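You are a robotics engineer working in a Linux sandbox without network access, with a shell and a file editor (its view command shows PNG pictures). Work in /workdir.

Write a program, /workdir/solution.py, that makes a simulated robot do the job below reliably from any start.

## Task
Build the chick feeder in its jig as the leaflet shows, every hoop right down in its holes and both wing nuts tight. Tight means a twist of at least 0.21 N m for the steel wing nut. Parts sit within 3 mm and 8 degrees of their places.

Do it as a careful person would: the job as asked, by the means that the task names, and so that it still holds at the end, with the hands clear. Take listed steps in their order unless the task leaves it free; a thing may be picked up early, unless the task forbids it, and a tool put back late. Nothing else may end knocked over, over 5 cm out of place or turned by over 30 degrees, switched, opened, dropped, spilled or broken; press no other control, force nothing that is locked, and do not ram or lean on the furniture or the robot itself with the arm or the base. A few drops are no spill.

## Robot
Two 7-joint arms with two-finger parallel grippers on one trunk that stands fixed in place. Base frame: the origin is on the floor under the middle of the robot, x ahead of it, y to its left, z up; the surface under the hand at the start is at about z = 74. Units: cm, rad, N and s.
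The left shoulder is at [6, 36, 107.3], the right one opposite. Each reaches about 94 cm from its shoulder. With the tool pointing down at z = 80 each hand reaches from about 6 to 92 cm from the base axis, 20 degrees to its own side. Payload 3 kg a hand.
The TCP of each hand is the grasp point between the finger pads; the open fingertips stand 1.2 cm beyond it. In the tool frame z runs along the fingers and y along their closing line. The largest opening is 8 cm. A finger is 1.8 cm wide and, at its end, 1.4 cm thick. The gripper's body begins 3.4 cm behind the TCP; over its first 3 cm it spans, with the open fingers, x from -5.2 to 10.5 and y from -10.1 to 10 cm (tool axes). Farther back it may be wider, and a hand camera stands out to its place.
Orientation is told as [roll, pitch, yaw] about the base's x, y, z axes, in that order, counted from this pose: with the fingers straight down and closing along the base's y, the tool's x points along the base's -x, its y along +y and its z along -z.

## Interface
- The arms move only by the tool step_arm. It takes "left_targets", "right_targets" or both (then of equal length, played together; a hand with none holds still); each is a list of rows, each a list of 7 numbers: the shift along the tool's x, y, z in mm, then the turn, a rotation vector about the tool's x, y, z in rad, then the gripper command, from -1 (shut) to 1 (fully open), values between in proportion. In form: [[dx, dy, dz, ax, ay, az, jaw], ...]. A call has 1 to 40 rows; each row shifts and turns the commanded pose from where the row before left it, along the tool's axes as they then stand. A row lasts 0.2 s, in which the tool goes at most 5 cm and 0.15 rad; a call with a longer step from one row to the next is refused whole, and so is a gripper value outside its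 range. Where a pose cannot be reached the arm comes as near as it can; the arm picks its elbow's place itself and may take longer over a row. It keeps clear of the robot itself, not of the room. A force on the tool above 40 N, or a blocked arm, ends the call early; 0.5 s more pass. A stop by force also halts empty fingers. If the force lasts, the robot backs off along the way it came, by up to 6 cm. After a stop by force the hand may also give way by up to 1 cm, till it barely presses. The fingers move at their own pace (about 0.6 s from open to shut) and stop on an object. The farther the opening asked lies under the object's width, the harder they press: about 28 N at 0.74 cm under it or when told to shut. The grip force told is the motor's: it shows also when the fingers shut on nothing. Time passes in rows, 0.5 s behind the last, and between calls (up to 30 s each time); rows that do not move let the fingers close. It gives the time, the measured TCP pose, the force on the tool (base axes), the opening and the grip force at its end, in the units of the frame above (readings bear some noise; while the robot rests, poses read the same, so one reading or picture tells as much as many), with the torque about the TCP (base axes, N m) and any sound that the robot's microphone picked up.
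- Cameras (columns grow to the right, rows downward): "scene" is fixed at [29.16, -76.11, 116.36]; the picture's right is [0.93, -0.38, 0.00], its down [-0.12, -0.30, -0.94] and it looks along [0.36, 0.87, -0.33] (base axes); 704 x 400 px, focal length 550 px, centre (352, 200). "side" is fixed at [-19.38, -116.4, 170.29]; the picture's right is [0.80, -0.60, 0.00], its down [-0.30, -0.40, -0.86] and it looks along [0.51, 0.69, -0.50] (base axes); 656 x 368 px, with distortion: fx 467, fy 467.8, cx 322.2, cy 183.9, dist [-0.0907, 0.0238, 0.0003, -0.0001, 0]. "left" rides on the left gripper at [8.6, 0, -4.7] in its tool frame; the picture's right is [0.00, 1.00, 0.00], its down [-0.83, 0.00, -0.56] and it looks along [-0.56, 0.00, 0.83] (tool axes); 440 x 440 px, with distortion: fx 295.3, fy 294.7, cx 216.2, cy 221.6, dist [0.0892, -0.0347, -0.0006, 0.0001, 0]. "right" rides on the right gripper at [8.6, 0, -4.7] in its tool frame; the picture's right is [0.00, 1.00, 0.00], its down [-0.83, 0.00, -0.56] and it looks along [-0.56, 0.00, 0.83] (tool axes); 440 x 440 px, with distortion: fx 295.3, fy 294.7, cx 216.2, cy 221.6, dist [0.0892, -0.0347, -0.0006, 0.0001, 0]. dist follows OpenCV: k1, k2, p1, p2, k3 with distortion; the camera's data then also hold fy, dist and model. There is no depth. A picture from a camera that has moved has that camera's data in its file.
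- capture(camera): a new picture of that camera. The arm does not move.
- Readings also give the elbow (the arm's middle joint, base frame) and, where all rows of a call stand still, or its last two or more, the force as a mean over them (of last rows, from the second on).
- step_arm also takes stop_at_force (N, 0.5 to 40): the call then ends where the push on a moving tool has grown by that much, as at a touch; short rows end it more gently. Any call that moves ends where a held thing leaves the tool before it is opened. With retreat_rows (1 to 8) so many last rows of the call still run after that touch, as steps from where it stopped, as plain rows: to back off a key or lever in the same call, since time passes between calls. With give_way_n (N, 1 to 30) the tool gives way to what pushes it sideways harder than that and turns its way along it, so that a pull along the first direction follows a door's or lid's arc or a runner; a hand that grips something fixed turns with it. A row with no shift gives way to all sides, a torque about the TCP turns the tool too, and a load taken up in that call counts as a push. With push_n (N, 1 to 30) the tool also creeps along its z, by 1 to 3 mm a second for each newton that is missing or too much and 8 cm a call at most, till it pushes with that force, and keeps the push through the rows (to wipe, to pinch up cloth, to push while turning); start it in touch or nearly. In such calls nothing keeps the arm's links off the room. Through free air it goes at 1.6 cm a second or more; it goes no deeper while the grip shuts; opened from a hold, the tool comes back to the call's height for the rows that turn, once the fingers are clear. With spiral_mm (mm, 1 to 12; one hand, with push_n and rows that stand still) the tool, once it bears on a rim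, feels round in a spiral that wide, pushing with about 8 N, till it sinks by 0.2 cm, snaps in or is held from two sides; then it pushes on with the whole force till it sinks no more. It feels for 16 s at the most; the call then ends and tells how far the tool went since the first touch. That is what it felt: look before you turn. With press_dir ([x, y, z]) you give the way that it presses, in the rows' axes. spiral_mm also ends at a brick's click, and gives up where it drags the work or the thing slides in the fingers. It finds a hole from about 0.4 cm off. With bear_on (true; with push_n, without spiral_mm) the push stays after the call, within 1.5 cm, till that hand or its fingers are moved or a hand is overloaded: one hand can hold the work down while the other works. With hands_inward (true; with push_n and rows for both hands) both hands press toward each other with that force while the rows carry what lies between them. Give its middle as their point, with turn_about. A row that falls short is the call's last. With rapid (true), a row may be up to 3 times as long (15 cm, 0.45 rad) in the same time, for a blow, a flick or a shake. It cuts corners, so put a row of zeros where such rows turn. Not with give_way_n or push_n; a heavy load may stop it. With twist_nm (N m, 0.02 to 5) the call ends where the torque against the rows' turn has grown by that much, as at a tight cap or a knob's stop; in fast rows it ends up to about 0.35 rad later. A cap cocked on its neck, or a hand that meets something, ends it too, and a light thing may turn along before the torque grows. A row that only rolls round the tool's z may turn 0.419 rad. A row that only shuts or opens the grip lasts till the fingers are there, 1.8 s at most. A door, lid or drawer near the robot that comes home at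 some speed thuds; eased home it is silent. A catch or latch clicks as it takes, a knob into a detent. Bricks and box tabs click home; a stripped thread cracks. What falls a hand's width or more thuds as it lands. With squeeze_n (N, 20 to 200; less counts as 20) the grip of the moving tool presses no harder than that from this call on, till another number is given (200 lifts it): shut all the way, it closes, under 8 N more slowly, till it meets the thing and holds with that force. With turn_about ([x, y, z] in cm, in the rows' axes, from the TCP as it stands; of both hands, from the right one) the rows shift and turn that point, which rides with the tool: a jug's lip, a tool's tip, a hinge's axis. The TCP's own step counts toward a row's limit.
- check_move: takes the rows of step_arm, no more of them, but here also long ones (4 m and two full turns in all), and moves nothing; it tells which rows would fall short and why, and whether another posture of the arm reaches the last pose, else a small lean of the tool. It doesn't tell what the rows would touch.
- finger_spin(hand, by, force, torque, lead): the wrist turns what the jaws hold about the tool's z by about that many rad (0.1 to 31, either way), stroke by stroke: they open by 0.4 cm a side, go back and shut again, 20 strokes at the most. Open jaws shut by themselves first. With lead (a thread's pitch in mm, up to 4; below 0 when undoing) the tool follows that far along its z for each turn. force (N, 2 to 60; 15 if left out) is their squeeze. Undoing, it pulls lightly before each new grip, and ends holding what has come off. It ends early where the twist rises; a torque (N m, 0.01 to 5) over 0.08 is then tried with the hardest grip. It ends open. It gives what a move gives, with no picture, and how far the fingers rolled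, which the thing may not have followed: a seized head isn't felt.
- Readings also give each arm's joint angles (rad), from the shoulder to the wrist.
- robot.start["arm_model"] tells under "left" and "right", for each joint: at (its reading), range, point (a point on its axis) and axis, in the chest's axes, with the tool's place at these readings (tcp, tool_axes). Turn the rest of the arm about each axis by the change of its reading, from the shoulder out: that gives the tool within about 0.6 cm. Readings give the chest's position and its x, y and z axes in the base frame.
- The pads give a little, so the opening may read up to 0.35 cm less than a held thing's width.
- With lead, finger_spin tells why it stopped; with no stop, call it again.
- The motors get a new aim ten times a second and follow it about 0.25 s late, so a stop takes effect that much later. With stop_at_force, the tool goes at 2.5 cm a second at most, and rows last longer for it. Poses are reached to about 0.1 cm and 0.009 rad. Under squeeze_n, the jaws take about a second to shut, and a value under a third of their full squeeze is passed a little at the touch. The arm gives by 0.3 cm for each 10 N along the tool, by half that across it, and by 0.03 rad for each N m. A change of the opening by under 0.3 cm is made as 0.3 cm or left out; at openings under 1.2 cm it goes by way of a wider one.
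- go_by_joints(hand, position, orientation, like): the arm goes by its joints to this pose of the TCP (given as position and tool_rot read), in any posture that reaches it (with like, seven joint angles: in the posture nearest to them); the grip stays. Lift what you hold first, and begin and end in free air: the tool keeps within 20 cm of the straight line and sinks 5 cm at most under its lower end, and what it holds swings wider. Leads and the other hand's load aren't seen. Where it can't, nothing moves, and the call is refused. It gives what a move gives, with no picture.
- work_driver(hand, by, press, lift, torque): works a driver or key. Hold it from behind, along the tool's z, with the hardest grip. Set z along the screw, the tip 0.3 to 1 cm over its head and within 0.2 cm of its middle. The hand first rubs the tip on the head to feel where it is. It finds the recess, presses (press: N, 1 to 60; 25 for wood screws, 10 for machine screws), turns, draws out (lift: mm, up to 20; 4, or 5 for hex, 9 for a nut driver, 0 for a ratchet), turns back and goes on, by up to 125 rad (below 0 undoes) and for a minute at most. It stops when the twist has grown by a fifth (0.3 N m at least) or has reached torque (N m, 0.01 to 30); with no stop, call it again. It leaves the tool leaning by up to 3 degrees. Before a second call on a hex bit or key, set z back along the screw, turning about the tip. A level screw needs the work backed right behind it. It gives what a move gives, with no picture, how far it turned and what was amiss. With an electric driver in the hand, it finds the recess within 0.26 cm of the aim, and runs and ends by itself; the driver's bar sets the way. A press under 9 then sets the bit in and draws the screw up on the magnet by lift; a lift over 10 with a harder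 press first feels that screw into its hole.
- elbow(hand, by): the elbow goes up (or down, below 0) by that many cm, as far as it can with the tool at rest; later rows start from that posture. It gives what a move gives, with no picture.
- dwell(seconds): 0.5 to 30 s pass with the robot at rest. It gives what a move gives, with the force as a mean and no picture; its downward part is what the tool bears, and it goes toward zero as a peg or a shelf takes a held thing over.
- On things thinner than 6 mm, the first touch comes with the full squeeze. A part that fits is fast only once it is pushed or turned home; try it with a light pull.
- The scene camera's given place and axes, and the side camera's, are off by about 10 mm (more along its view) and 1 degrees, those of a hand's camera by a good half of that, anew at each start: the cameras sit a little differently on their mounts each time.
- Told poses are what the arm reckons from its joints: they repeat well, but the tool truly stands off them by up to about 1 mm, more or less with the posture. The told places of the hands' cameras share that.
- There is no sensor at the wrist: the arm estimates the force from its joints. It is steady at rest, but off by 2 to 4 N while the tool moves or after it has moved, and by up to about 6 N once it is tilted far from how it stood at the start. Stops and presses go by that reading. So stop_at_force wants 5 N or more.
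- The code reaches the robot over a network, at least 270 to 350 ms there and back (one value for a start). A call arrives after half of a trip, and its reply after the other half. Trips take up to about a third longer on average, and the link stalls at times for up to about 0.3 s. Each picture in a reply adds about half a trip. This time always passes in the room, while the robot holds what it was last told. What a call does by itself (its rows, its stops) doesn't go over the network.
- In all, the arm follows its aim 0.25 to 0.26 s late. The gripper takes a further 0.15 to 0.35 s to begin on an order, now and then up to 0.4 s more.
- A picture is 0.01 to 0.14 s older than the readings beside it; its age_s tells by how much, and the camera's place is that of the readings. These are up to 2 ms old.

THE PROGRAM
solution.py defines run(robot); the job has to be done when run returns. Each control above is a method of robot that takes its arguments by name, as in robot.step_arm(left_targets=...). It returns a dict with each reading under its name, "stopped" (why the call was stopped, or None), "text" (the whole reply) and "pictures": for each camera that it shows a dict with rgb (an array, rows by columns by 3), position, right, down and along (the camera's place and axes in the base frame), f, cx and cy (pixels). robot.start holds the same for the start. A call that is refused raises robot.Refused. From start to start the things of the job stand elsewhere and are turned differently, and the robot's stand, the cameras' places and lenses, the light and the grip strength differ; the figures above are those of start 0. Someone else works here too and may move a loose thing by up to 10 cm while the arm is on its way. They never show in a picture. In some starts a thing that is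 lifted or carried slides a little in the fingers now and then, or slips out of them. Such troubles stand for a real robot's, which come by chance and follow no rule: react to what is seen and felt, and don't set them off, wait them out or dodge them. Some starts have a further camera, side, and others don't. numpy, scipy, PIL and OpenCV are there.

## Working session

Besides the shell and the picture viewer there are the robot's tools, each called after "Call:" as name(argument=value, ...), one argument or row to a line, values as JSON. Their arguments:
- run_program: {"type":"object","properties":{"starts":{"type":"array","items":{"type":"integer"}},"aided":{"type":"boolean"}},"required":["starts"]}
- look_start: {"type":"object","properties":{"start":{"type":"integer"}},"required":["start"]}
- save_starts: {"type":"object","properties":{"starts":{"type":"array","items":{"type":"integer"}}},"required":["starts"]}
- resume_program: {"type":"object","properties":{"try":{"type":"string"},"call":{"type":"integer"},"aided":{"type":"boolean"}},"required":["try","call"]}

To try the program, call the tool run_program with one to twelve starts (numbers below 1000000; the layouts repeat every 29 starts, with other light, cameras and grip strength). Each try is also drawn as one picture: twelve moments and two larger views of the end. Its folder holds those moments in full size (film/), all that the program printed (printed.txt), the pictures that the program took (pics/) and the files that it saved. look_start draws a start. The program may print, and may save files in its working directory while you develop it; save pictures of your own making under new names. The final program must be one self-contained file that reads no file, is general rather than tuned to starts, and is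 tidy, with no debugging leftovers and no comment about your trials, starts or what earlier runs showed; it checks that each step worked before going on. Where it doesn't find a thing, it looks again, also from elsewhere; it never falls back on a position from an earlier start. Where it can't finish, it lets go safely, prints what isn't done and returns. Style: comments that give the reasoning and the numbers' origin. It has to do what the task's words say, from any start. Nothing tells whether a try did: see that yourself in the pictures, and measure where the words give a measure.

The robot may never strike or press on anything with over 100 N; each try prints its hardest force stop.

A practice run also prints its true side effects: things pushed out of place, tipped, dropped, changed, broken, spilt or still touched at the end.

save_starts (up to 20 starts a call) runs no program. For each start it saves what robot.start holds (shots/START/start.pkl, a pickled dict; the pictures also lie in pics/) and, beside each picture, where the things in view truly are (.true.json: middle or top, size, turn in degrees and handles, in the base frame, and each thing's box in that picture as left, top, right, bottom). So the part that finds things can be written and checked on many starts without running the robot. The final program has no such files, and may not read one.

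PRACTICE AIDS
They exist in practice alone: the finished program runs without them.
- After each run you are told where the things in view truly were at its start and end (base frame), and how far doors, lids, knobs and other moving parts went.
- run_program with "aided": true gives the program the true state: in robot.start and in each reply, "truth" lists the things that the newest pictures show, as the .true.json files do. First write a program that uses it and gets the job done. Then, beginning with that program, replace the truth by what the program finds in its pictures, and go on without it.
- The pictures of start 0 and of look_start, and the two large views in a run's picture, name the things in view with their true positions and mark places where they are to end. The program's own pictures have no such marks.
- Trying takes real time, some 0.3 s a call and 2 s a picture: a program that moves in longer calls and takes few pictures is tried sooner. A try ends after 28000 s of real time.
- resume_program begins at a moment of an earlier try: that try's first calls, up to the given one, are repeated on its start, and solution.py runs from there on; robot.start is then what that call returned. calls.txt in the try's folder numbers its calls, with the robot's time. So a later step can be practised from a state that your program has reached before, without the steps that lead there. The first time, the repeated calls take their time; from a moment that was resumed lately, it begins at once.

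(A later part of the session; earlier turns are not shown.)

```bash
cd /workdir && cat src/90_run.py && cat src/60_handle.py
```

```text
# ------------------------------------------------------------------- the job

def prepare(bench):
    """Calibrates both cameras and finds every part."""
    trough = None
    for hand in bench.hands:
        hand.move(Pose(at_height(hand.aim.p, max(hand.aim.p[2], BENCH + 26)), hand.aim.R))
    for hand in (bench.right, bench.left):
        other = bench.other(hand)
        other.follow(other.swing(bench.parking(other)))
        calibrate(hand, trough or find_trough(hand))
        trough = hand.trough
    bench.height = (bench.left.trough.p[2] + bench.right.trough.p[2]) / 2 - RIM
    bench.trough = bench.add("trough", TROUGH, trough)
    bench.trough.seat = Pose([0, 0, 0])
    survey(bench, ["leaflet", "rack", "block", "bar", "bracket", "bracket", "nut", "nut"])


PARTITION_SEATS = [either_way(flat([x, 0, FLOOR + PARTITION_HEIGHT], 90)) for x in (GUIDE, -GUIDE)]
HOOP_SEATS = [either_way(flat([x, 0, HOOP_DROP - HANDLING["hoop"].entry], 90)) for x in HOLES[::-2, 0]]
BRACKET_SEATS = [[flat([STUD, 0, END_PLATE], 0)], [flat([-STUD, 0, END_PLATE], 180)]]
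NUT_SEATS = [either_way(flat([x, 0, STUD_TOP - HANDLING["nut"].entry], 90)) for x in (STUD, -STUD)]
BAR_SEATS = [either_way(flat([0, 0, END_PLATE + SLOT_BOTTOM + PIN_RADIUS], 0))]


def hoop_leans(bench):
    """Pairs of a hoop and how far its top stands from its place, along the trough."""
    leans = []
    for hand in bench.hands:
        views = close_looks(bench, hand, bench.trough, hand.trough([5.6 * hand.sign, 0, 2]), 2, 19)
        for view in views:
            follow_trough(bench, hand, view, bench.blockers([bench.trough]))
        for hoop in bench.things:
            if hoop.name == "hoop" and hoop.seat is not None and hoop.seat.p[0] * hand.sign > 0:
                pose, _ = as_built(bench, hand, hoop, views)
                leans.append((hoop, hand.trough.inv()(pose.p)[0] - hoop.seat.p[0]))
    return leans


def tip_hoop(bench, hoop, lean):
    """Lays the fingertips on a leaning hoop and draws it just past upright, where the holes' other wall holds it.

    Shutting the jaws on it would jog the trough and fell the others.
    """
    # Its top stands 6.5 mm off when it has fallen over, and at most 1 mm on the far side once it is upright.
    start = 0.65 * np.sign(lean)
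    touch = hoop.seat.p + [start - 0.3 * np.sign(hoop.seat.p[0]), 0, 0.15 + FINGERTIP]
    cloud = bench.cloud([hoop])
    hand, tool = min(((hand, hand.trough @ Pose(touch, down(yaw))) for hand in bench.hands for yaw in (0, 180)),
                     key=lambda way: effort(bench, *way, 0, cloud[cloud[:, 2] > hoop.top + 0.5]) + norm(way[0].aim.p - way[1].p) / 20)
    hand.jaw = 0.0
    drag(bench, hand, tool, hand.trough.R[:, 0] * (-0.22 * np.sign(lean) - start), 0.16)


def set_hoops_right(bench):
    """The work on the nuts jogs the trough, and the hoops fall over as far as their holes let them: 7.7 degrees."""
    for _ in range(6):
        crooked = [(hoop, lean) for hoop, lean in hoop_leans(bench) if abs(lean) > 0.45]
        if not crooked:
            return
        for hoop, lean in crooked:
            tip_hoop(bench, hoop, lean)
    print("some hoops still lean in their holes")


def stand_clear(bench):
    """Puts down whatever a hand still holds, and takes both hands away from the work."""
    for hand in bench.hands:
        try:
            if hand.held:
                put_aside(bench, hand)
            bench.park(hand)
        except (Trouble, Mishap, bench.robot.Refused) as trouble:
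            print(f"the {hand.side} hand stays where it is: {trouble}")


def run(robot):
    bench = Bench(robot)
    steps = [("finding the parts", prepare, ()), ("standing the wing nuts up", stand_nuts_up, ())]
    for kind, places in (("partition", PARTITION_SEATS), ("hoop", HOOP_SEATS), ("bracket", BRACKET_SEATS)):
        steps += [(f"{kind} {i + 1}", build_in, (kind, seats)) for i, seats in enumerate(places)]
    steps += [(f"{hand.side} wing nut", screw_on, (hand, seats)) for hand, seats in zip(bench.hands, NUT_SEATS)]
    steps += [("setting the hoops upright", set_hoops_right, ()), ("spinner bar", build_in, ("bar", BAR_SEATS[0]))]
    try:
        while steps:
            _, step, arguments = steps[0]
            persist(bench, lambda: step(bench, *arguments))
            del steps[0]
        print("the chick feeder is built")
    except (Trouble, robot.Refused) as trouble:
        print(f"{trouble}.  Not done: {', '.join(name for name, _, _ in steps)}")
    stand_clear(bench)

# ------------------------------------------------- picking up and putting in

PAD = np.array([0, 0, 0.3])              # the middle of the pads, in the tool frame


def grip_at(point, yaw, pitch, cost=0.0, rest=Pose([0, 0, 0])):
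    """A pair (cost, hold): a part's pose in the tool frame with the pads on one of its points.

    The point and the hand's angles are given in a level frame, in which the part has the pose `rest`.
    """
    R = down(yaw, pitch)
    return cost + abs(pitch) / 8, Pose(point - R @ PAD, R).inv() @ rest


def grips(points, yaws, pitches):
    return [grip_at(np.array(point), yaw, pitch) for point, yaw, pitch in itertools.product(points, yaws, pitches)]


def pad_height(pitch):
    """How low the pads' middle may go over a level: their corners, 0.9 cm out and on, keep 1.5 mm off it."""
    return 0.15 + 0.9 * (np.cos(np.radians(pitch)) + abs(np.sin(np.radians(pitch))))


# Where to feel for a hole, around the place that the pictures give, in steps of the holes' play.
ALL_AROUND = [np.zeros(3)] * 2 + [0.09 * heading(60 * i) for i in range(6)] + [0.18 * heading(45 * i) for i in range(8)]
IN_LINE = [step * X + aside * Y for aside in (0, 0.08, -0.08) for step in (0, 0.11, -0.11, 0.22, -0.22, 0.33, -0.33)]


@dataclass
class Handling:
    grips: list
    opening: float                       # of the jaws as they come and go
    width: tuple                         # the least and most that the jaws read when shut on it
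    entry: float = 0.0                   # height over its seat at which it first meets the trough
    watched: bool = False                # seen edge-on by its own hand, so the other one has to look too
    lead: tuple = (0, 0, 2.0)            # from where it comes to the entry, in its own axes
    grounded: bool = False               # so low that the fingertips have to touch the bench
    level_view: bool = False             # seen from the side alone while held, so only its height can be measured


NUT_PITCH = -25                          # at the studs: the box on the hand's back then clears the bracket
HANDLING = {
    "partition": Handling(grips([[0, 0, -2.0]], (0, 180), (0, 8, -8, 16, -16)), 1.8, (0.04, 0.4), -FLOOR, True),
    # A hoop is taken at a bend: on its straight top it would swing between the pads.
    "hoop": Handling(grips([[x, 0, -0.55] for x in (-1.4, 1.4)], (0, 180), (0, 8, -8, 16, -16, 24, -24)),
                     1.4, (0.04, 0.55), 1.38, True),
    # The upright passes the trough's end wall by only 1 mm, so it comes down further out.
    "bracket": Handling(grips([[UPRIGHT, 0, SLOT_BOTTOM - 1.4]], (90, -90), [0])
                        + [grip_at(np.array([UPRIGHT, 0, SLOT_BOTTOM - 1]), yaw, pitch, 1.5) for yaw in (90, -90) for pitch in (10, -10, 20, -20)],
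                        4.0, (0.04, 0.45), STUD_TOP - END_PLATE, lead=(0.6, 0, 3.0)),
    # By its wing tips, which leaves its whole face in the camera's view.
    "nut": Handling(grips([[0, 0, 1.55]], (90, -90), [NUT_PITCH]), 4.2, (2.6, 3.3), 0.95, level_view=True),
    # Off its middle, toward the camera's side, the bar's near end stays in the picture.
    "bar": Handling([grip_at(np.array([k * x, 0, pad_height(pitch) + 0.05 - BAR_HALF]), yaw, pitch, x / 3)
                     for yaw, k in ((0, -1), (180, 1)) for x in (4.5, 6, 7.5, 9) for pitch in (0, 8, -8)],
                    3.0, (1.3, 1.95), BRACKET_HEIGHT - SLOT_BOTTOM + 0.65),
}


def effort(bench, hand, tool, opening, cloud):
    """How hard it is for a hand to come down to a pose; infinite if it cannot."""
    slack = min(hand.slack(tool), hand.slack(tool.shifted(7 * Z)))
    if slack < 0.7:
        return np.inf
    room = bench.room([tool.shifted(rise * Z) for rise in (0, 2, 5)], opening, cloud)
    if room < -0.35:
        return np.inf
    # With its camera toward the robot a hand turns least; and its wrist should not lean out over other people's things.
    return (want(slack, 4, 0.5) + want(room, 1, 3) + abs(wrap(hand.split(tool)[0])) / 150
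            + want(max(46, abs(tool.p[1])), abs(tool(-25 * Z)[1]), 0.1))


def ease(bench, pose, handling, hands, cloud):
    """The least effort with which one of some hands could take a thing at some pose."""
    return min(effort(bench, hand, pose @ hold.inv(), handling.opening, cloud) for hand in hands for _, hold in handling.grips)


def plan(bench, things, handling, targets, hands=None, touching=False):
    """The easiest (cost, hand, thing, hold, target) that takes one of some things to one of some (cost, pose), or None."""
    cloud, starts, best = bench.cloud(things if touching else ()), [], None
    for hand, thing, (cost, hold) in itertools.product(hands or bench.hands, things, handling.grips):
        tool = thing.pose @ hold.inv()
        cost += effort(bench, hand, tool, handling.opening, cloud) + norm(tool.p - SHOULDER[hand.side]) / 100
        if cost < np.inf:
            starts.append((cost, hand, thing, hold))
    for cost, hand, thing, hold in sorted(starts, key=lambda start: start[0]):
        cloud = bench.cloud([thing])
        for extra, target in targets:
            if best is None or cost + extra < best[0]:
                total = cost + extra + effort(bench, hand, target @ hold.inv(), handling.opening, cloud)
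                if total < (best[0] if best else np.inf):
                    best = total, hand, thing, hold, target
    return best


def plan_seating(bench, things, seats, hands=None):
    """The easiest (hand, thing, hold, seat) that takes one of some things to one of some seats on the trough, or None."""
    choice = plan(bench, things, HANDLING[things[0].name], [(0, bench.trough.pose @ seat) for seat in seats], hands)
    note(f"plan {things[0].name} {choice and (choice[1].side, round(choice[0], 1), np.round(choice[2].pose.p, 1))}")
    return choice and (*choice[1:4], bench.trough.pose.inv() @ choice[4])


def refit(bench, thing, views):
    """A standing thing's pose in close pictures, near the one it is thought to have; or None."""
    blockers, guess = bench.blockers([thing]), thing.pose
    boxes = lambda pose: thing.part.solids(pose) + blockers
    if thing.name == "hoop":
        guess = max((leaning(guess, lean) for lean in np.arange(-14, 15, 2)),
                    key=lambda pose: support(views, HOOP.outline.placed(pose), blockers, 3)[0])
    # Hoops and partitions lean in their slots; a nut turns about its axis even when it lies.
    lean, spin = {"hoop": (2, 0.01), "partition": (2, 0.01), "nut": (0.01, 6)}.get(thing.name, (0.01, 0.01))
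    place = lambda v: sliding(guess)(v).nudged(np.radians([0, 0, 0, v[3], 0, v[4]])).shifted(v[5] * Z)
    pose, _ = fit_outline(views, thing.part.outline, place, np.array([0.3, 0.3, 2, lean, spin, 0.03]), (9, 5, 3, 2), boxes)
    # The newest picture that shows enough of it tells whether it is still there.
    seen = [support([view], thing.part.outline.placed(pose), boxes(pose)) for view in views[::-1]]
    share, count = next((found for found in seen if found[1] >= 15), seen[0])
    note(f"refit {thing.name} {share:.2f} {count} moved {np.round(pose.p - thing.pose.p, 2)} {angle_between(pose.R, thing.pose.R):.1f}")
    return pose if share > 0.5 and count >= 8 else None


def resight(bench, thing, views):
    pose = refit(bench, thing, views)
    if pose is None:
        raise Mishap(thing, "is not where it was")
    thing.pose = pose


def level_with(pose, like):
    """A pose's place and heading, but tilted like another."""
    return Pose(pose.p, turn(Z, wrap(pose.yaw - like.yaw)) @ like.R)


def between_hoops(bench, hand, hoop, hold, views):
    """Where the jaws can come down around a hoop in the rack, in which it and its neighbour may lean by 13 degrees."""
    near = [refit(bench, t, views) or t.pose for t in bench.things
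            if t.holder is hoop.holder and t is not hoop and norm(t.pose.p - hoop.pose.p) < 5]
    cloud = np.vstack([pose(HOOP.cloud) for pose in [hoop.pose] + near])
    upright = leaning(hoop.pose, 0)
    tool = upright @ hold.inv()
    off = lambda pose: norm(pose(hold.p) - hoop.pose.p)
    around = max((pose for pose in (tool.shifted(aside * tool.R[:, 1]) for aside in np.arange(-1.6, 1.65, 0.1)) if off(pose) < 0.6),
                 key=lambda pose: min(bench.room([pose], hand.jaw, cloud), 1.2) - 0.5 * off(pose), default=tool)
    if near and bench.room([around], hand.jaw, cloud) < 0:
        # Two that lean together leave no gap for a finger, so the edge of a fingertip tips this one the other way.
        away = tool.R[:, 1] * np.sign((upright.p - leaning(near[0], 0).p) @ tool.R[:, 1])
        pads = hoop.pose.p + 0.9 * away + pad_height(np.degrees(np.arccos(-tool.R[2, 2]))) * Z
        hand.jaw = 0.0
        drag(bench, hand, Pose(pads - tool.R @ PAD, tool.R), away * (0.6 + (upright.p - hoop.pose.p) @ away), 0.2)
        raise Mishap(hoop, "leaned against its neighbour")
    return around


def take(bench, hand, thing, hold, handling):
    """Looks at a thing once more and shuts the jaws on it."""
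    hand.jaw, views = handling.opening, []
    tool = thing.pose @ hold.inv()
    above = tool.shifted((thing.top + 3.5 - tool.p[2]) * Z)
    # A picture from the side gives what one along the jaws' plane cannot.
    cloud = bench.cloud()
    sides = [above.shifted(3 * Z + k * 6 * above.R[:, 1]) for k in (-1, 1)] + [above.shifted(5 * Z)]
    aside = max(sides, key=lambda pose: min(hand.slack(pose), bench.room([pose], hand.jaw, cloud), 1.5))
    for pose in (aside, above):
        bench.travel(hand, pose)
        views.append(hand.look())
    resight(bench, thing, views)
    upright = leaning(thing.pose, 0) if thing.name == "hoop" else level_with(thing.pose, tool @ hold)
    tool = upright @ hold.inv()
    around = between_hoops(bench, hand, thing, hold, views) if thing.name == "hoop" and thing.holder else tool
    if (hand.move(around.shifted((above.p[2] - around.p[2]) * Z)) or hand.move(around.shifted(0.7 * Z), 0.5, stop_at_force=10)
            or hand.settle(tool.shifted(0.2 * handling.grounded * Z))):
        hand.move(above)
        raise Mishap(thing, "could not be reached without touching something")
    try:
        if norm(around.p - tool.p) < 0.4:
            resight(bench, thing, views + [hand.look()])
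        else:
            thing.pose = upright
        if handling.grounded:
            hand.press(tool.shifted(-0.35 * Z), 5, 0.05)
            note(f"ground {hand.pose.p[2] - tool.p[2]:.2f} {hand.force}")
        hand.grip(0)
        note(f"grip {hand.opening}")
        if not handling.width[0] < hand.opening < handling.width[1]:
< truncated lines 278-348 >
    return np.vstack([bench.cloud([thing]), bench.trough.pose(FEEDER.cloud)])


def free_spots(bench, thing, rest, handling, hands, otherwise=np.inf):
    """Pairs (cost, flat pose) on the near half of the bench where one of some hands could take a resting thing.

    otherwise: the cost of a spot where they could not.
    """
    cloud, spots = beside_feeder(bench, thing), []
    size = norm(rest(thing.part.cloud)[:, :2]).max()
    for x, y in itertools.product((40, 45, 50, 58), range(-42, 43, 7)):
        space = norm(cloud[:, :2] - [x, y]).min() - size
        for yaw in range(0, 360, 45) if space > 3.3 else ():
            spot = flat([x, y, bench.height], yaw)
            cost = min(ease(bench, spot @ rest, handling, hands, cloud), otherwise)
            spots.append((cost + want(space, 11.3, 0.03) + norm(spot.p - thing.pose.p) / 15, spot))
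    return sorted((spot for spot in spots if spot[0] < np.inf), key=lambda spot: spot[0])


def make_room(bench, thing):
    """Moves the nearest loose bracket away from a thing: so tall, it bars the hand's wide body.  False if there is none."""
    gap = lambda pose: norm((pose(UPRIGHT * X) - thing.middle)[:2])
    handling, rest = HANDLING["bracket"], Pose(1.22 * X)
    for bracket in sorted((t for t in bench.things if t.name == "bracket" and t.seat is None and t is not thing), key=lambda t: gap(t.pose)):
        if gap(bracket.pose) < 17:
            targets = [(cost, spot @ rest) for cost, spot in free_spots(bench, bracket, rest, handling, bench.hands) if gap(spot @ rest) > 20]
            choice = plan(bench, [bracket], handling, targets)
            if choice:
                note(f"make room {bracket.pose.p} -> {choice[4].p}")
                pick(bench, choice[1], bracket, choice[3], handling)
                set_down(bench, choice[1], choice[4], handling.opening)
                return True
    return False


def put_aside(bench, hand):
    """Lays the held thing on a free spot of the bench, as it hangs in the jaws."""
    thing, cloud = hand.held, bench.cloud()
    now = hand.pose @ hand.hold
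    rest = Pose(-at_height(now(thing.part.cloud).mean(0) - now.p, (now(thing.part.cloud) - now.p)[:, 2].min()), now.R)
    spots = [flat([x, y, bench.height], yaw) @ rest for x in (40, 46, 52) for y in range(-42, 43, 7) for yaw in range(0, 360, 45)]
    target = min(spots, key=lambda spot: effort(bench, hand, spot @ hand.hold.inv(), hand.opening + 2, cloud)
                 + want(cKDTree(cloud).query(spot(thing.part.cloud))[0].min(), 8) + norm(spot.p - now.p) / 15)
    set_down(bench, hand, target, hand.opening + 2)


def watch_from(bench, hand, target):
    """Brings the other hand to where it sees what this one holds from the side."""
    other, cloud = bench.other(hand), bench.cloud()
    poses = [viewpoint(target, distance, -other.sign * yaw, pitch) for distance in (24, 28)
             for yaw, pitch in ((52, -26), (40, -24), (62, -20), (45, -14))]
    blockers = bench.blockers([bench.trough])
    usable = [pose for pose in poses if other.slack(pose) > 2 and bench.room([pose], 8, cloud) > 1]
    if not usable:
        return None
    pose = min(usable, key=lambda pose: hidden(target + sheet(3, 2, 3), pose(CAMERA_AT), blockers).mean().round(1))
    if norm(pose.p - other.aim.p) > 4:
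        other.jaw = 8.0
        bench.travel(other, pose, polite=False, within=12)   # the robot stops it short of the working arm
    return other


def follow_trough(bench, hand, view, blockers):
    """Corrects this arm's idea of the trough, and of all that is built into it."""
    trough = locate_trough(view, hand.trough, blockers)
    if trough is not None:
        note(f"trough {hand.side} {np.round(trough.p - hand.trough.p, 2)} {trough.yaw - hand.trough.yaw:.2f}")
        hand.trough = trough
    for thing in bench.things:
        if thing.seat is not None:
            thing.pose = hand.trough @ thing.seat


def look_at_work(bench, hand, watcher):
    """Pictures from a hand over the trough and from the one that watches it, if any, in the first one's reckoning."""
    views = [hand.look()]
    around = bench.blockers([bench.trough])
    if hand.held:
        around += hand.held.part.solids(hand.pose @ hand.hold)
    if watcher:
        views.append(watcher.look(hand))
        follow_trough(bench, watcher, views[1], around)
    follow_trough(bench, hand, views[0], around)
    if watcher:
        # Both see the same trough, which takes out the difference between the two arms' reckoning.
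        views[1].cam = hand.trough @ watcher.trough.inv() @ views[1].cam
    return views


def measure_hold(bench, hand, views, level_view):
    """Finds from pictures how the held thing now sits in the jaws: it may have slid down, or swung about the pads."""
    part, blockers = hand.held.part, bench.blockers()
    boxes = lambda pose: part.solids(pose) + blockers
    before = hand.pose @ hand.hold
    usual = np.array([support([view], part.outline.placed(before), boxes(before))[1] for view in views])
    spread = np.array([1e-3, 0.02, 0.2, 0.5, 1e-2, 1e-2] if level_view else [0.2, 0.02, 0.2, 0.5, 3, 0.3])

    def slid(hold, x, y, drop, roll, pitch, yaw):
        R = Rotation.from_rotvec([roll, pitch, yaw], degrees=True).as_matrix()
        return hand.pose @ Pose(PAD + [x, y, 0] - R @ PAD, R) @ hold.shifted(-drop * hand.pose.R[2])

    def shown(pose, reach=1):
        # A pose gains nothing by hiding most of the thing from view.
        seen = np.array([support([view], part.outline.placed(pose), boxes(pose), reach) for view in views])
        return np.mean(seen[:, 0] * np.minimum(seen[:, 1] / (0.85 * usual + 1), 1))

    def fit(guess, reaches):
        hold = hand.pose.inv() @ guess
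        pose, _ = fit_outline(views, part.outline, lambda v: slid(hold, *v), spread, reaches, boxes)
        # Of two that fit alike, the one that has moved less is the likelier.
        return shown(pose) - 0.05 * np.tanh(norm(pose(part.cloud) - before(part.cloud)).mean()), pose

    fits = [fit(before, (6, 4, 2, 1.5))]
    for widest in [0] if level_view else (9, 36):
        guesses = [slid(hand.hold, 0, 0, drop, 0, swing, 0)
                   for drop in np.arange(-0.6, 2.5, 0.3) for swing in range(-widest, widest + 1, 3)]
        fits += [fit(guess, (4, 3, 2, 1.5)) for guess in sorted(guesses, key=lambda pose: -shown(pose, 3))[:3 + widest // 15]]
        share, pose = max(fits, key=lambda found: found[0])
        if share > 0.8:
            break
    change = before.inv() @ pose
    note(f"hold {hand.held.name} {share:.2f} {np.round(change.p, 2)} {np.round(Rotation.from_matrix(change.R).as_rotvec(degrees=True), 1)}")
    if share > 0.4:
        hand.hold = hand.pose.inv() @ pose


def feel_in(bench, hand, seat, handling, watcher):
    """Brings the held thing over its seat and lowers it; where it meets the rim, it tries again a little aside."""
    tool = lambda rise, aside=np.zeros(3): hand.trough @ seat.shifted(rise * Z + aside) @ hand.hold.inv()
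    measure = lambda: measure_hold(bench, hand, look_at_work(bench, hand, watcher), handling.level_view)
    hover, lead = handling.entry + 0.4, seat.R @ handling.lead
    measure()
    # If it has shifted in the jaws, the hand makes up for that while it is still high.
    if bench.room([tool(0), tool(hover)], hand.opening + 0.5, bench.cloud()) < -0.6 or hand.slack(tool(0)) < 0:
        return False
    hand.follow(hand.line(tool(hover, lead), 1.0) + hand.line(tool(hover + 0.5, lead * [1, 1, 0]), 1.0, tool(hover, lead)))
    for aside in IN_LINE if handling.level_view else ALL_AROUND:
        for _ in range(3):
            before = tool(hover)
            measure()
            hand.settle(tool(hover, aside))
            if norm(tool(hover).p - before.p) < 0.4:
                break
        stopped = hand.press(tool(handling.entry - 0.45, aside), 6)
        left = hand.pose.p[2] - tool(0).p[2]
        note(f"probe {aside} {bool(stopped)} {handling.entry - left:.2f} F {hand.force}")
        if left < handling.entry - 0.2:
            stopped = hand.press(tool(-0.25), 8, 0.15)
            left = hand.pose.p[2] - tool(0).p[2]
            note(f"home {bool(stopped)} {left:.2f} F {hand.force}")
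            if left < 0.4:
                return True
        hand.move(hand.aim.shifted((tool(hover + 0.3).p[2] - hand.aim.p[2]) * Z), 0.4)
    return False


def leave_in(bench, hand, seat, handling):
    """Lets go of the held thing in its seat."""
    thing = hand.held
    if thing.name == "hoop":
        # In the middle of its holes a hoop falls over by 7.5 degrees; tipped against their wall, 1 mm off, it stands.
        hand.move(hand.aim.shifted(0.4 * Z), 0.3)
        hand.move(hand.trough @ seat.turned(Y, 1.5, seat(-HOOP_DROP * Z)).shifted(0.08 * X) @ hand.hold.inv(), 0.25)
    let_go(bench, hand, min(handling.opening, 1.1) if thing.name == "hoop" else handling.opening)
    thing.holder, thing.seat, thing.pose = None, seat, hand.trough @ seat


def insert(bench, hand, seat, handling):
    """Puts the held thing into its seat on the trough, lets go and leaves upward."""
    thing = hand.held
    for _ in range(2):
        bench.travel(hand, hand.trough @ seat.shifted((handling.entry + 0.4) * Z + seat.R @ handling.lead) @ hand.hold.inv())
        watcher = watch_from(bench, hand, hand.trough(seat.p) - 1.5 * Z) if handling.watched else None
        if feel_in(bench, hand, seat, handling, watcher):
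            return leave_in(bench, hand, seat, handling)
    put_aside(bench, hand)
    raise Mishap(thing, "would not go into its place")


def as_built(bench, hand, thing, views):
    """How a built-in thing sits, and the share of its outline that the pictures bear out."""
    seat, part, blockers = hand.trough @ thing.seat, thing.part, bench.blockers([thing])
    boxes = lambda pose: part.solids(pose) + blockers
    # A hoop may lean in its holes, a bracket turn about its stud, and the bar spin as it likes.
    guesses = {"hoop": [leaning(seat.shifted(0.7 * Z), angle).shifted(-0.7 * Z) for angle in range(-8, 9, 2)],
               "bracket": [seat @ flat([0, 0, 0], angle) for angle in range(-8, 9, 2)],
               "bar": [seat @ Pose([0, 0, 0], turn(X, angle)) for angle in range(-45, 45, 5)]}.get(thing.name, [seat])
    guess = max(guesses, key=lambda pose: support(views, part.outline.placed(pose), boxes(pose), 2)[0])
    pose, share = fit_outline(views, part.outline, lambda v: guess.nudged(np.r_[v[:3], np.radians(v[3:])]),
                              np.array([0.1, 0.1, 0.15, 1.5, 1.5, 1.5]), (6, 4, 2, 1.5), boxes)
    note(f"inspect {thing.name} {share:.2f} {np.round(seat.inv()(pose.p), 2)} {np.round(Rotation.from_matrix(seat.R.T @ pose.R).as_rotvec(degrees=True), 1)} {[(t['centre'], t['yaw'], t['tilt']) for t in truths(hand, thing.name) if norm(t['centre'] - pose(part.cloud.min(0) / 2 + part.cloud.max(0) / 2)) < 1.4]}")
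    return pose, share


def straighten(bench, thing, pose):
    """Takes hold of a built-in thing as it stands and sets it square in its seat."""
    handling, seat = HANDLING[thing.name], thing.seat
    thing.pose, thing.seat = pose, None
    note(f"straighten {thing.name}")
    choice = plan_seating(bench, [thing], [seat])
    try:
        if choice:
            hand, _, hold, _ = choice
            take(bench, hand, thing, hold, handling)
            look_at_work(bench, hand, None)
            hand.follow(hand.line(hand.trough @ seat.shifted(0.03 * Z) @ hand.hold.inv(), 0.15, twist=2.0), stop_at_force=15)
            leave_in(bench, hand, seat, handling)
    except Mishap as mishap:
        print(mishap)                    # the next look tells what has become of it
    thing.pose, thing.seat = bench.trough.pose @ seat, seat


def make_sure(bench, hand, thing, look):
    """Checks a built-in thing in the pictures that look() takes, and sets it right if need be.  False if it is not there."""
    # A hoop's lean is seen to at the end, so it is judged at its tips.
    point, shift, angle = {"hoop": (-HOOP_DROP * Z, 0.3, 10), "bracket": (0 * Z, 0.3, 3),
                           "partition": (-2.4 * Z, 0.3, 6), "bar": (0 * Z, 0.4, 180)}[thing.name]
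    for _ in range(3):
        pose, share = as_built(bench, hand, thing, look())
        if share < 0.65:                 # perhaps only a poor point of view
            pose, share = as_built(bench, hand, thing, close_looks(bench, hand, thing, thing.middle, 3, 19))
        seat = hand.trough @ thing.seat
        if share < 0.55:
            return False
        if norm(pose(point) - seat(point)) < shift and angle_between(pose.R, seat.R) < angle:
            break
        straighten(bench, thing, pose)
    return True


def either_way(pose):
    return [pose, pose.turned(Z, 180, pose.p)]


def loose(bench, kind, suits=lambda thing: True):
    """The things of a kind that are not built in yet, from left to right.  If none is known, one is looked for."""
    for _ in range(2):
        things = [t for t in bench.things if t.name == kind and t.seat is None and suits(t)]
        if things:
            return sorted(things, key=lambda t: -t.pose.p[1])
        holders = [t for t in bench.things if t.name in STOCK and STOCK[t.name][0] == kind]
        if holders:
            find_again(bench, holders[0])
        else:
            survey(bench, [next((holder for holder in STOCK if STOCK[holder][0] == kind), kind)])
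    raise Trouble(f"there is no {kind} left to be seen")


def persist(bench, step, tries=8):
    """Does a step; after a mishap it finds the thing anew and starts the step over."""
    for _ in range(tries):
        mark(bench, "step")
        try:
            return step()
        except Mishap as mishap:
            print(f"{mishap}: looking again")
            note(f"MISHAP {mishap}")
            find_again(bench, mishap.thing)
    raise Trouble(f"a step went wrong {tries} times")


def build_in(bench, kind, seats):
    """Puts a thing of some kind into one of some equally good seats."""
    # Hoops go from left to right on the bench as on the trough, so each arm works on its own side.
    things, handling = loose(bench, kind)[:1 if kind == "hoop" else None], HANDLING[kind]
    choice = plan_seating(bench, things, seats)
    if choice is None and (kind == "bar" and draw_out(bench, things[0]) or make_room(bench, things[0])):
        choice = plan_seating(bench, things, seats)
    if choice is None:
        raise Mishap(things[0], "is out of the hands' reach")
    hand, thing, hold, seat = choice
    pick(bench, hand, thing, hold, handling)
    insert(bench, hand, seat, handling)
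    above = hand.aim

    def look():
        if norm(hand.aim.p - above.p) > 1:
            bench.travel(hand, above)
        return look_at_work(bench, hand, watch_from(bench, hand, thing.pose.p - 1.5 * Z) if handling.watched else None)

    if not make_sure(bench, hand, thing, look):
        thing.seat = None
        raise Mishap(thing, "is not in its place")
```

```bash
cd /workdir && sed -n 180,260p src/60_handle.py; cat src/50_bench.py
```

```text
            hand.press(tool.shifted(-0.35 * Z), 5, 0.05)
            note(f"ground {hand.pose.p[2] - tool.p[2]:.2f} {hand.force}")
        hand.grip(0)
        note(f"grip {hand.opening}")
        if not handling.width[0] < hand.opening < handling.width[1]:
            raise Mishap(thing, "was not between the jaws")
    except Mishap:
        hand.grip(handling.opening)
        hand.move(above)
        raise
    # The pads centre and square it; along them it stays where it stood.
    off = hand.pose.inv()(thing.pose(hold.inv()(PAD))) - PAD
    hand.held, hand.hold = thing, hold.shifted(off * [1, 0, 1])


def pick(bench, hand, thing, hold, handling):
    take(bench, hand, thing, hold, handling)
    hand.move(hand.aim.shifted(2 * Z), 0.4)


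def let_go(bench, hand, opening):
    """Opens the jaws, at first only a little so that they do not fling the thing over, and leaves upward."""
    thing, hand.held = hand.held, None
    thing.pose = hand.pose @ hand.hold
    hand.grip(hand.opening + 0.5)
    hand.grip(opening)
    hand.move(hand.aim.shifted((thing.top + 3 - hand.aim.p[2]) * Z), 0.6)


def set_down(bench, hand, target, opening):
    """Puts the held thing on the bench."""
    tool = target.shifted((hand.trough.p[2] - RIM - bench.height + 0.15) * Z) @ hand.hold.inv()
    bench.travel(hand, tool.shifted(2.5 * Z))
    hand.move(tool.shifted(1.0 * Z))
    hand.press(tool, 6)                  # it lands early if it has slid down between the pads
    let_go(bench, hand, opening)


def drag(bench, hand, tool, way, step):
    """Lays the fingertips on something, at a tool pose, and draws it along a way.  Returns False if nothing was there."""
    bench.travel(hand, tool.shifted(1.5 * Z))
    hand.move(tool.shifted(0.3 * Z), 0.4)
    touched = hand.press(tool.shifted(-0.35 * Z), 5, 0.05)
    note(f"drag {hand.side} {np.round(tool.p, 1)} {np.round(way, 2)} touch {bool(touched)} {hand.pose.p - tool.p} {hand.force}")
    if touched:
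        hand.follow([hand.aim] * 3 + hand.line(hand.aim.shifted(way), step), push_n=6)
    note(f"    drawn {hand.pose.p - tool.p} {hand.force}")
    hand.move(hand.aim.shifted(1.5 * Z), 0.3)
    return touched


def draw_out(bench, bar):
    """Slides a bar that lies too near the leaflet or the feeder for the hand's wide body to where it can be taken."""
    cloud, targets = bench.cloud([bar]), []
    low = cKDTree(cloud[cloud[:, 2] < bar.top + 1])
    for way in itertools.product((0, -5, 5, -10, 10), np.arange(-10, 10.5, 1)):
        way = bar.pose.R[:, :2] @ way
        gaps = [low.query(bar.pose(BAR.cloud) + share * way)[0].min() for share in np.linspace(0, 1, 8)]
        if min(gaps) >= min(gaps[0], 1.0):
            targets.append((ease(bench, bar.pose.shifted(way), HANDLING["bar"], bench.hands, cloud) + norm(way) / 4, bar.pose.shifted(way)))
    # Open jaws in line with it, a fingertip on either side of its middle, keep it from turning.
    handling = Handling([grip_at(np.array([x, 0, BAR_HALF + pad_height(pitch) - 0.15]), yaw, pitch, abs(x) / 2)
                         for x in (0, -3, 3) for yaw in (90, -90) for pitch in (0, 10, -10)], 8.0, ())
    choice = plan(bench, [bar], handling, [target for target in targets if target[0] < np.inf], touching=True)
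    if choice is None:
        raise Trouble("no hand can get at the bar")
    _, hand, _, hold, target = choice
    hand.jaw = handling.opening
    resight(bench, bar, close_looks(bench, hand, bar, bar.pose.p, 1, 19))
    if not drag(bench, hand, bar.pose @ hold.inv(), target.p - bar.pose.p, 0.5):
        raise Mishap(bar, "was not under the fingers")
    bar.pose = target
    return True


def beside_feeder(bench, thing):
    return np.vstack([bench.cloud([thing]), bench.trough.pose(FEEDER.cloud)])


def free_spots(bench, thing, rest, handling, hands, otherwise=np.inf):
    """Pairs (cost, flat pose) on the near half of the bench where one of some hands could take a resting thing.

# ------------------------------------------- the bench, and moving about over it

class Thing:
    def __init__(self, name, part, pose):
        self.name, self.part, self.pose = name, part, pose
        self.holder = None               # the rack or block that it stands in
        self.seat = None                 # its pose on the trough, once it is built in

    @property
    def middle(self):
        return self.pose(self.part.cloud.mean(0))

    @property
    def top(self):
        return self.pose(self.part.cloud)[:, 2].max()


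class Bench:
    """What stands where, and the two hands that work among it."""

    def __init__(self, robot):
        self.robot = robot
        self.left, self.right = self.hands = Hand(robot, "left"), Hand(robot, "right")
        self.things, self.height = [], BENCH

    def add(self, name, part, pose):
        self.things.append(Thing(name, part, pose))
        return self.things[-1]

    def other(self, hand):
        return self.left if hand is self.right else self.right

    def standing(self, without=()):
        return [t for t in self.things if t.pose is not None and t not in without
                and all(t is not hand.held for hand in self.hands)]

    def cloud(self, without=()):
        return np.vstack([np.zeros((0, 3))] + [t.pose(t.part.cloud) for t in self.standing(without)])

    def blockers(self, without=()):
        """Boxes that hide what lies behind them."""
        return [box for t in self.standing(without) for box in t.part.solids(t.pose)]

    def room(self, poses, opening, cloud, load=None):
        """The least room, beyond what it needs, around the hand and its load (part, hold) at some poses."""
        low, high, needed = hand_boxes(opening)
        corners, least = box_corners(low, high), 3.0
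        for pose in poses:
            points = pose.inv()(cloud)
            near = (np.abs(points - [2, 0, -13]) < [14, 14, 18]).all(1)
            # The fingers work close to things on purpose, so a millimetre counts for more there;
            # and the bench's height is known so well that it only has to be cleared.
            least = min(least, ((box_gaps(points[near], low, high) - needed) * np.where(needed < 0.2, 4, 1)).min(),
                        1 + (pose(corners)[..., 2].min(1) - self.height - needed).min() * 8)
            if load:
                part, hold = load
                bounds = part.cloud.min(0)[None], part.cloud.max(0)[None]
                # A load may slide down by 2 cm in the jaws, so it wants three times the room.
                least = min(least, (box_gaps((pose @ hold).inv()(cloud), *bounds)[0] - 0.3) / 3)
        return least

    def travel(self, hand, goal, polite=True, within=0.0):
        """Takes a hand to a goal, or within some cm.

        If the arm gets stuck, it rises, sends the other one off, takes its usual posture and tries again.
        """
        if polite:
            self.make_way(hand, goal)
            if hand.twisted and not hand.held:
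                self.park(hand)
        stopped = hand.follow(self.route(hand, goal))
        if stopped and norm(hand.pose.p - goal.p) >= within:
            note(f"STUCK {hand.side} {stopped[:30]} at {hand.pose.p} for {goal.p} {hand.joints} {hand.reply['text'][-300:]}")
            hand.move(Pose(at_height(hand.aim.p, max(hand.aim.p[2], self.height + 28)), hand.aim.R))
            if polite and not self.other(hand).held:
                self.park(self.other(hand))
            hand.untwist()
            stopped = hand.follow(self.route(hand, goal))
        if stopped and norm(hand.pose.p - goal.p) >= within:
            raise Trouble(f"the {hand.side} arm is stuck: {stopped}")

    def route(self, hand, goal):
        """Poses on a free way to a goal: up, across and down, no higher than it has to."""
        cloud, load = self.cloud(), hand.held and (hand.held.part, hand.hold)
        opening = max(hand.jaw, hand.opening)
        # Where the ends themselves are cramped, the way up and down need not be roomier than they are.
        wanted = min(1.0, self.room([hand.aim, goal], opening, cloud, load) - 0.05)
        best = (-np.inf, None)
        for back, rise in itertools.product((0, 6, 14), (0, 3, 7, 12, 18)):
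            level = max(hand.aim.p[2], goal.p[2]) + rise
            ends = [Pose(at_height(end.p, level) - back * X * (end.p[0] > 62), end.R) for end in (hand.aim, goal)]
            if back == rise == 0 and self.room(hand.swing(goal), opening, cloud, load) > 2:
                ends = [hand.aim, goal]
            legs = hand.line(ends[0]), hand.swing(ends[1], ends[0]), hand.line(goal, start=ends[1])
            path = sum(legs, [])
            halves = [hand.line(b, 2.0, a) for a, b in zip([hand.aim] + path, path)]
            merit = min(self.room(sum(halves, []), opening, cloud, load) - wanted, 0,
                        min(map(hand.slack, path)) - min(1.0, hand.slack(goal), hand.slack(hand.aim)) + 0.3)
            if norm(ends[1].p - ends[0].p) > 8:      # a long way across is taken fast, and less exactly
                merit -= 0.1 * want(self.room(legs[1], opening, cloud, load), 1)
            if merit > best[0]:
                best = (merit, legs)
            if merit >= 0:
                break
        if best[0] < -0.5 - max(wanted, 0):
            raise Trouble(f"there is no free way for the {hand.side} hand")
        # The arm lags a quarter of a second: a row's rest at each corner keeps it from cutting across.
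        path, start = [], hand.aim
        for leg in best[1]:
            if norm(leg[-1].p - start.p) + angle_between(leg[-1].R, start.R) > 1e-3:
                path += path[-1:] + leg
            start = leg[-1]
        return path or [goal]

    def parking(self, hand):
        return Pose([*PARKING * [1, hand.sign], self.height + 30], down())

    def park(self, hand):
        if norm(hand.aim.p - self.parking(hand).p) > 1:
            self.travel(hand, self.parking(hand), polite=False)
        if hand.twisted and not hand.held:
            hand.untwist()

    def make_way(self, hand, goal):
        """Sends the other hand off if it is near this one's way."""
        other = self.other(hand)
        way = np.linspace(hand.aim.p, goal.p, 12)
        beyond = (way[:, 1].max() - other.aim.p[1]) if hand is self.right else (other.aim.p[1] - way[:, 1].min())
        if not other.held and (beyond > -8 or norm((way - other.aim.p)[:, :2]).min() < 24):
            self.park(other)
```

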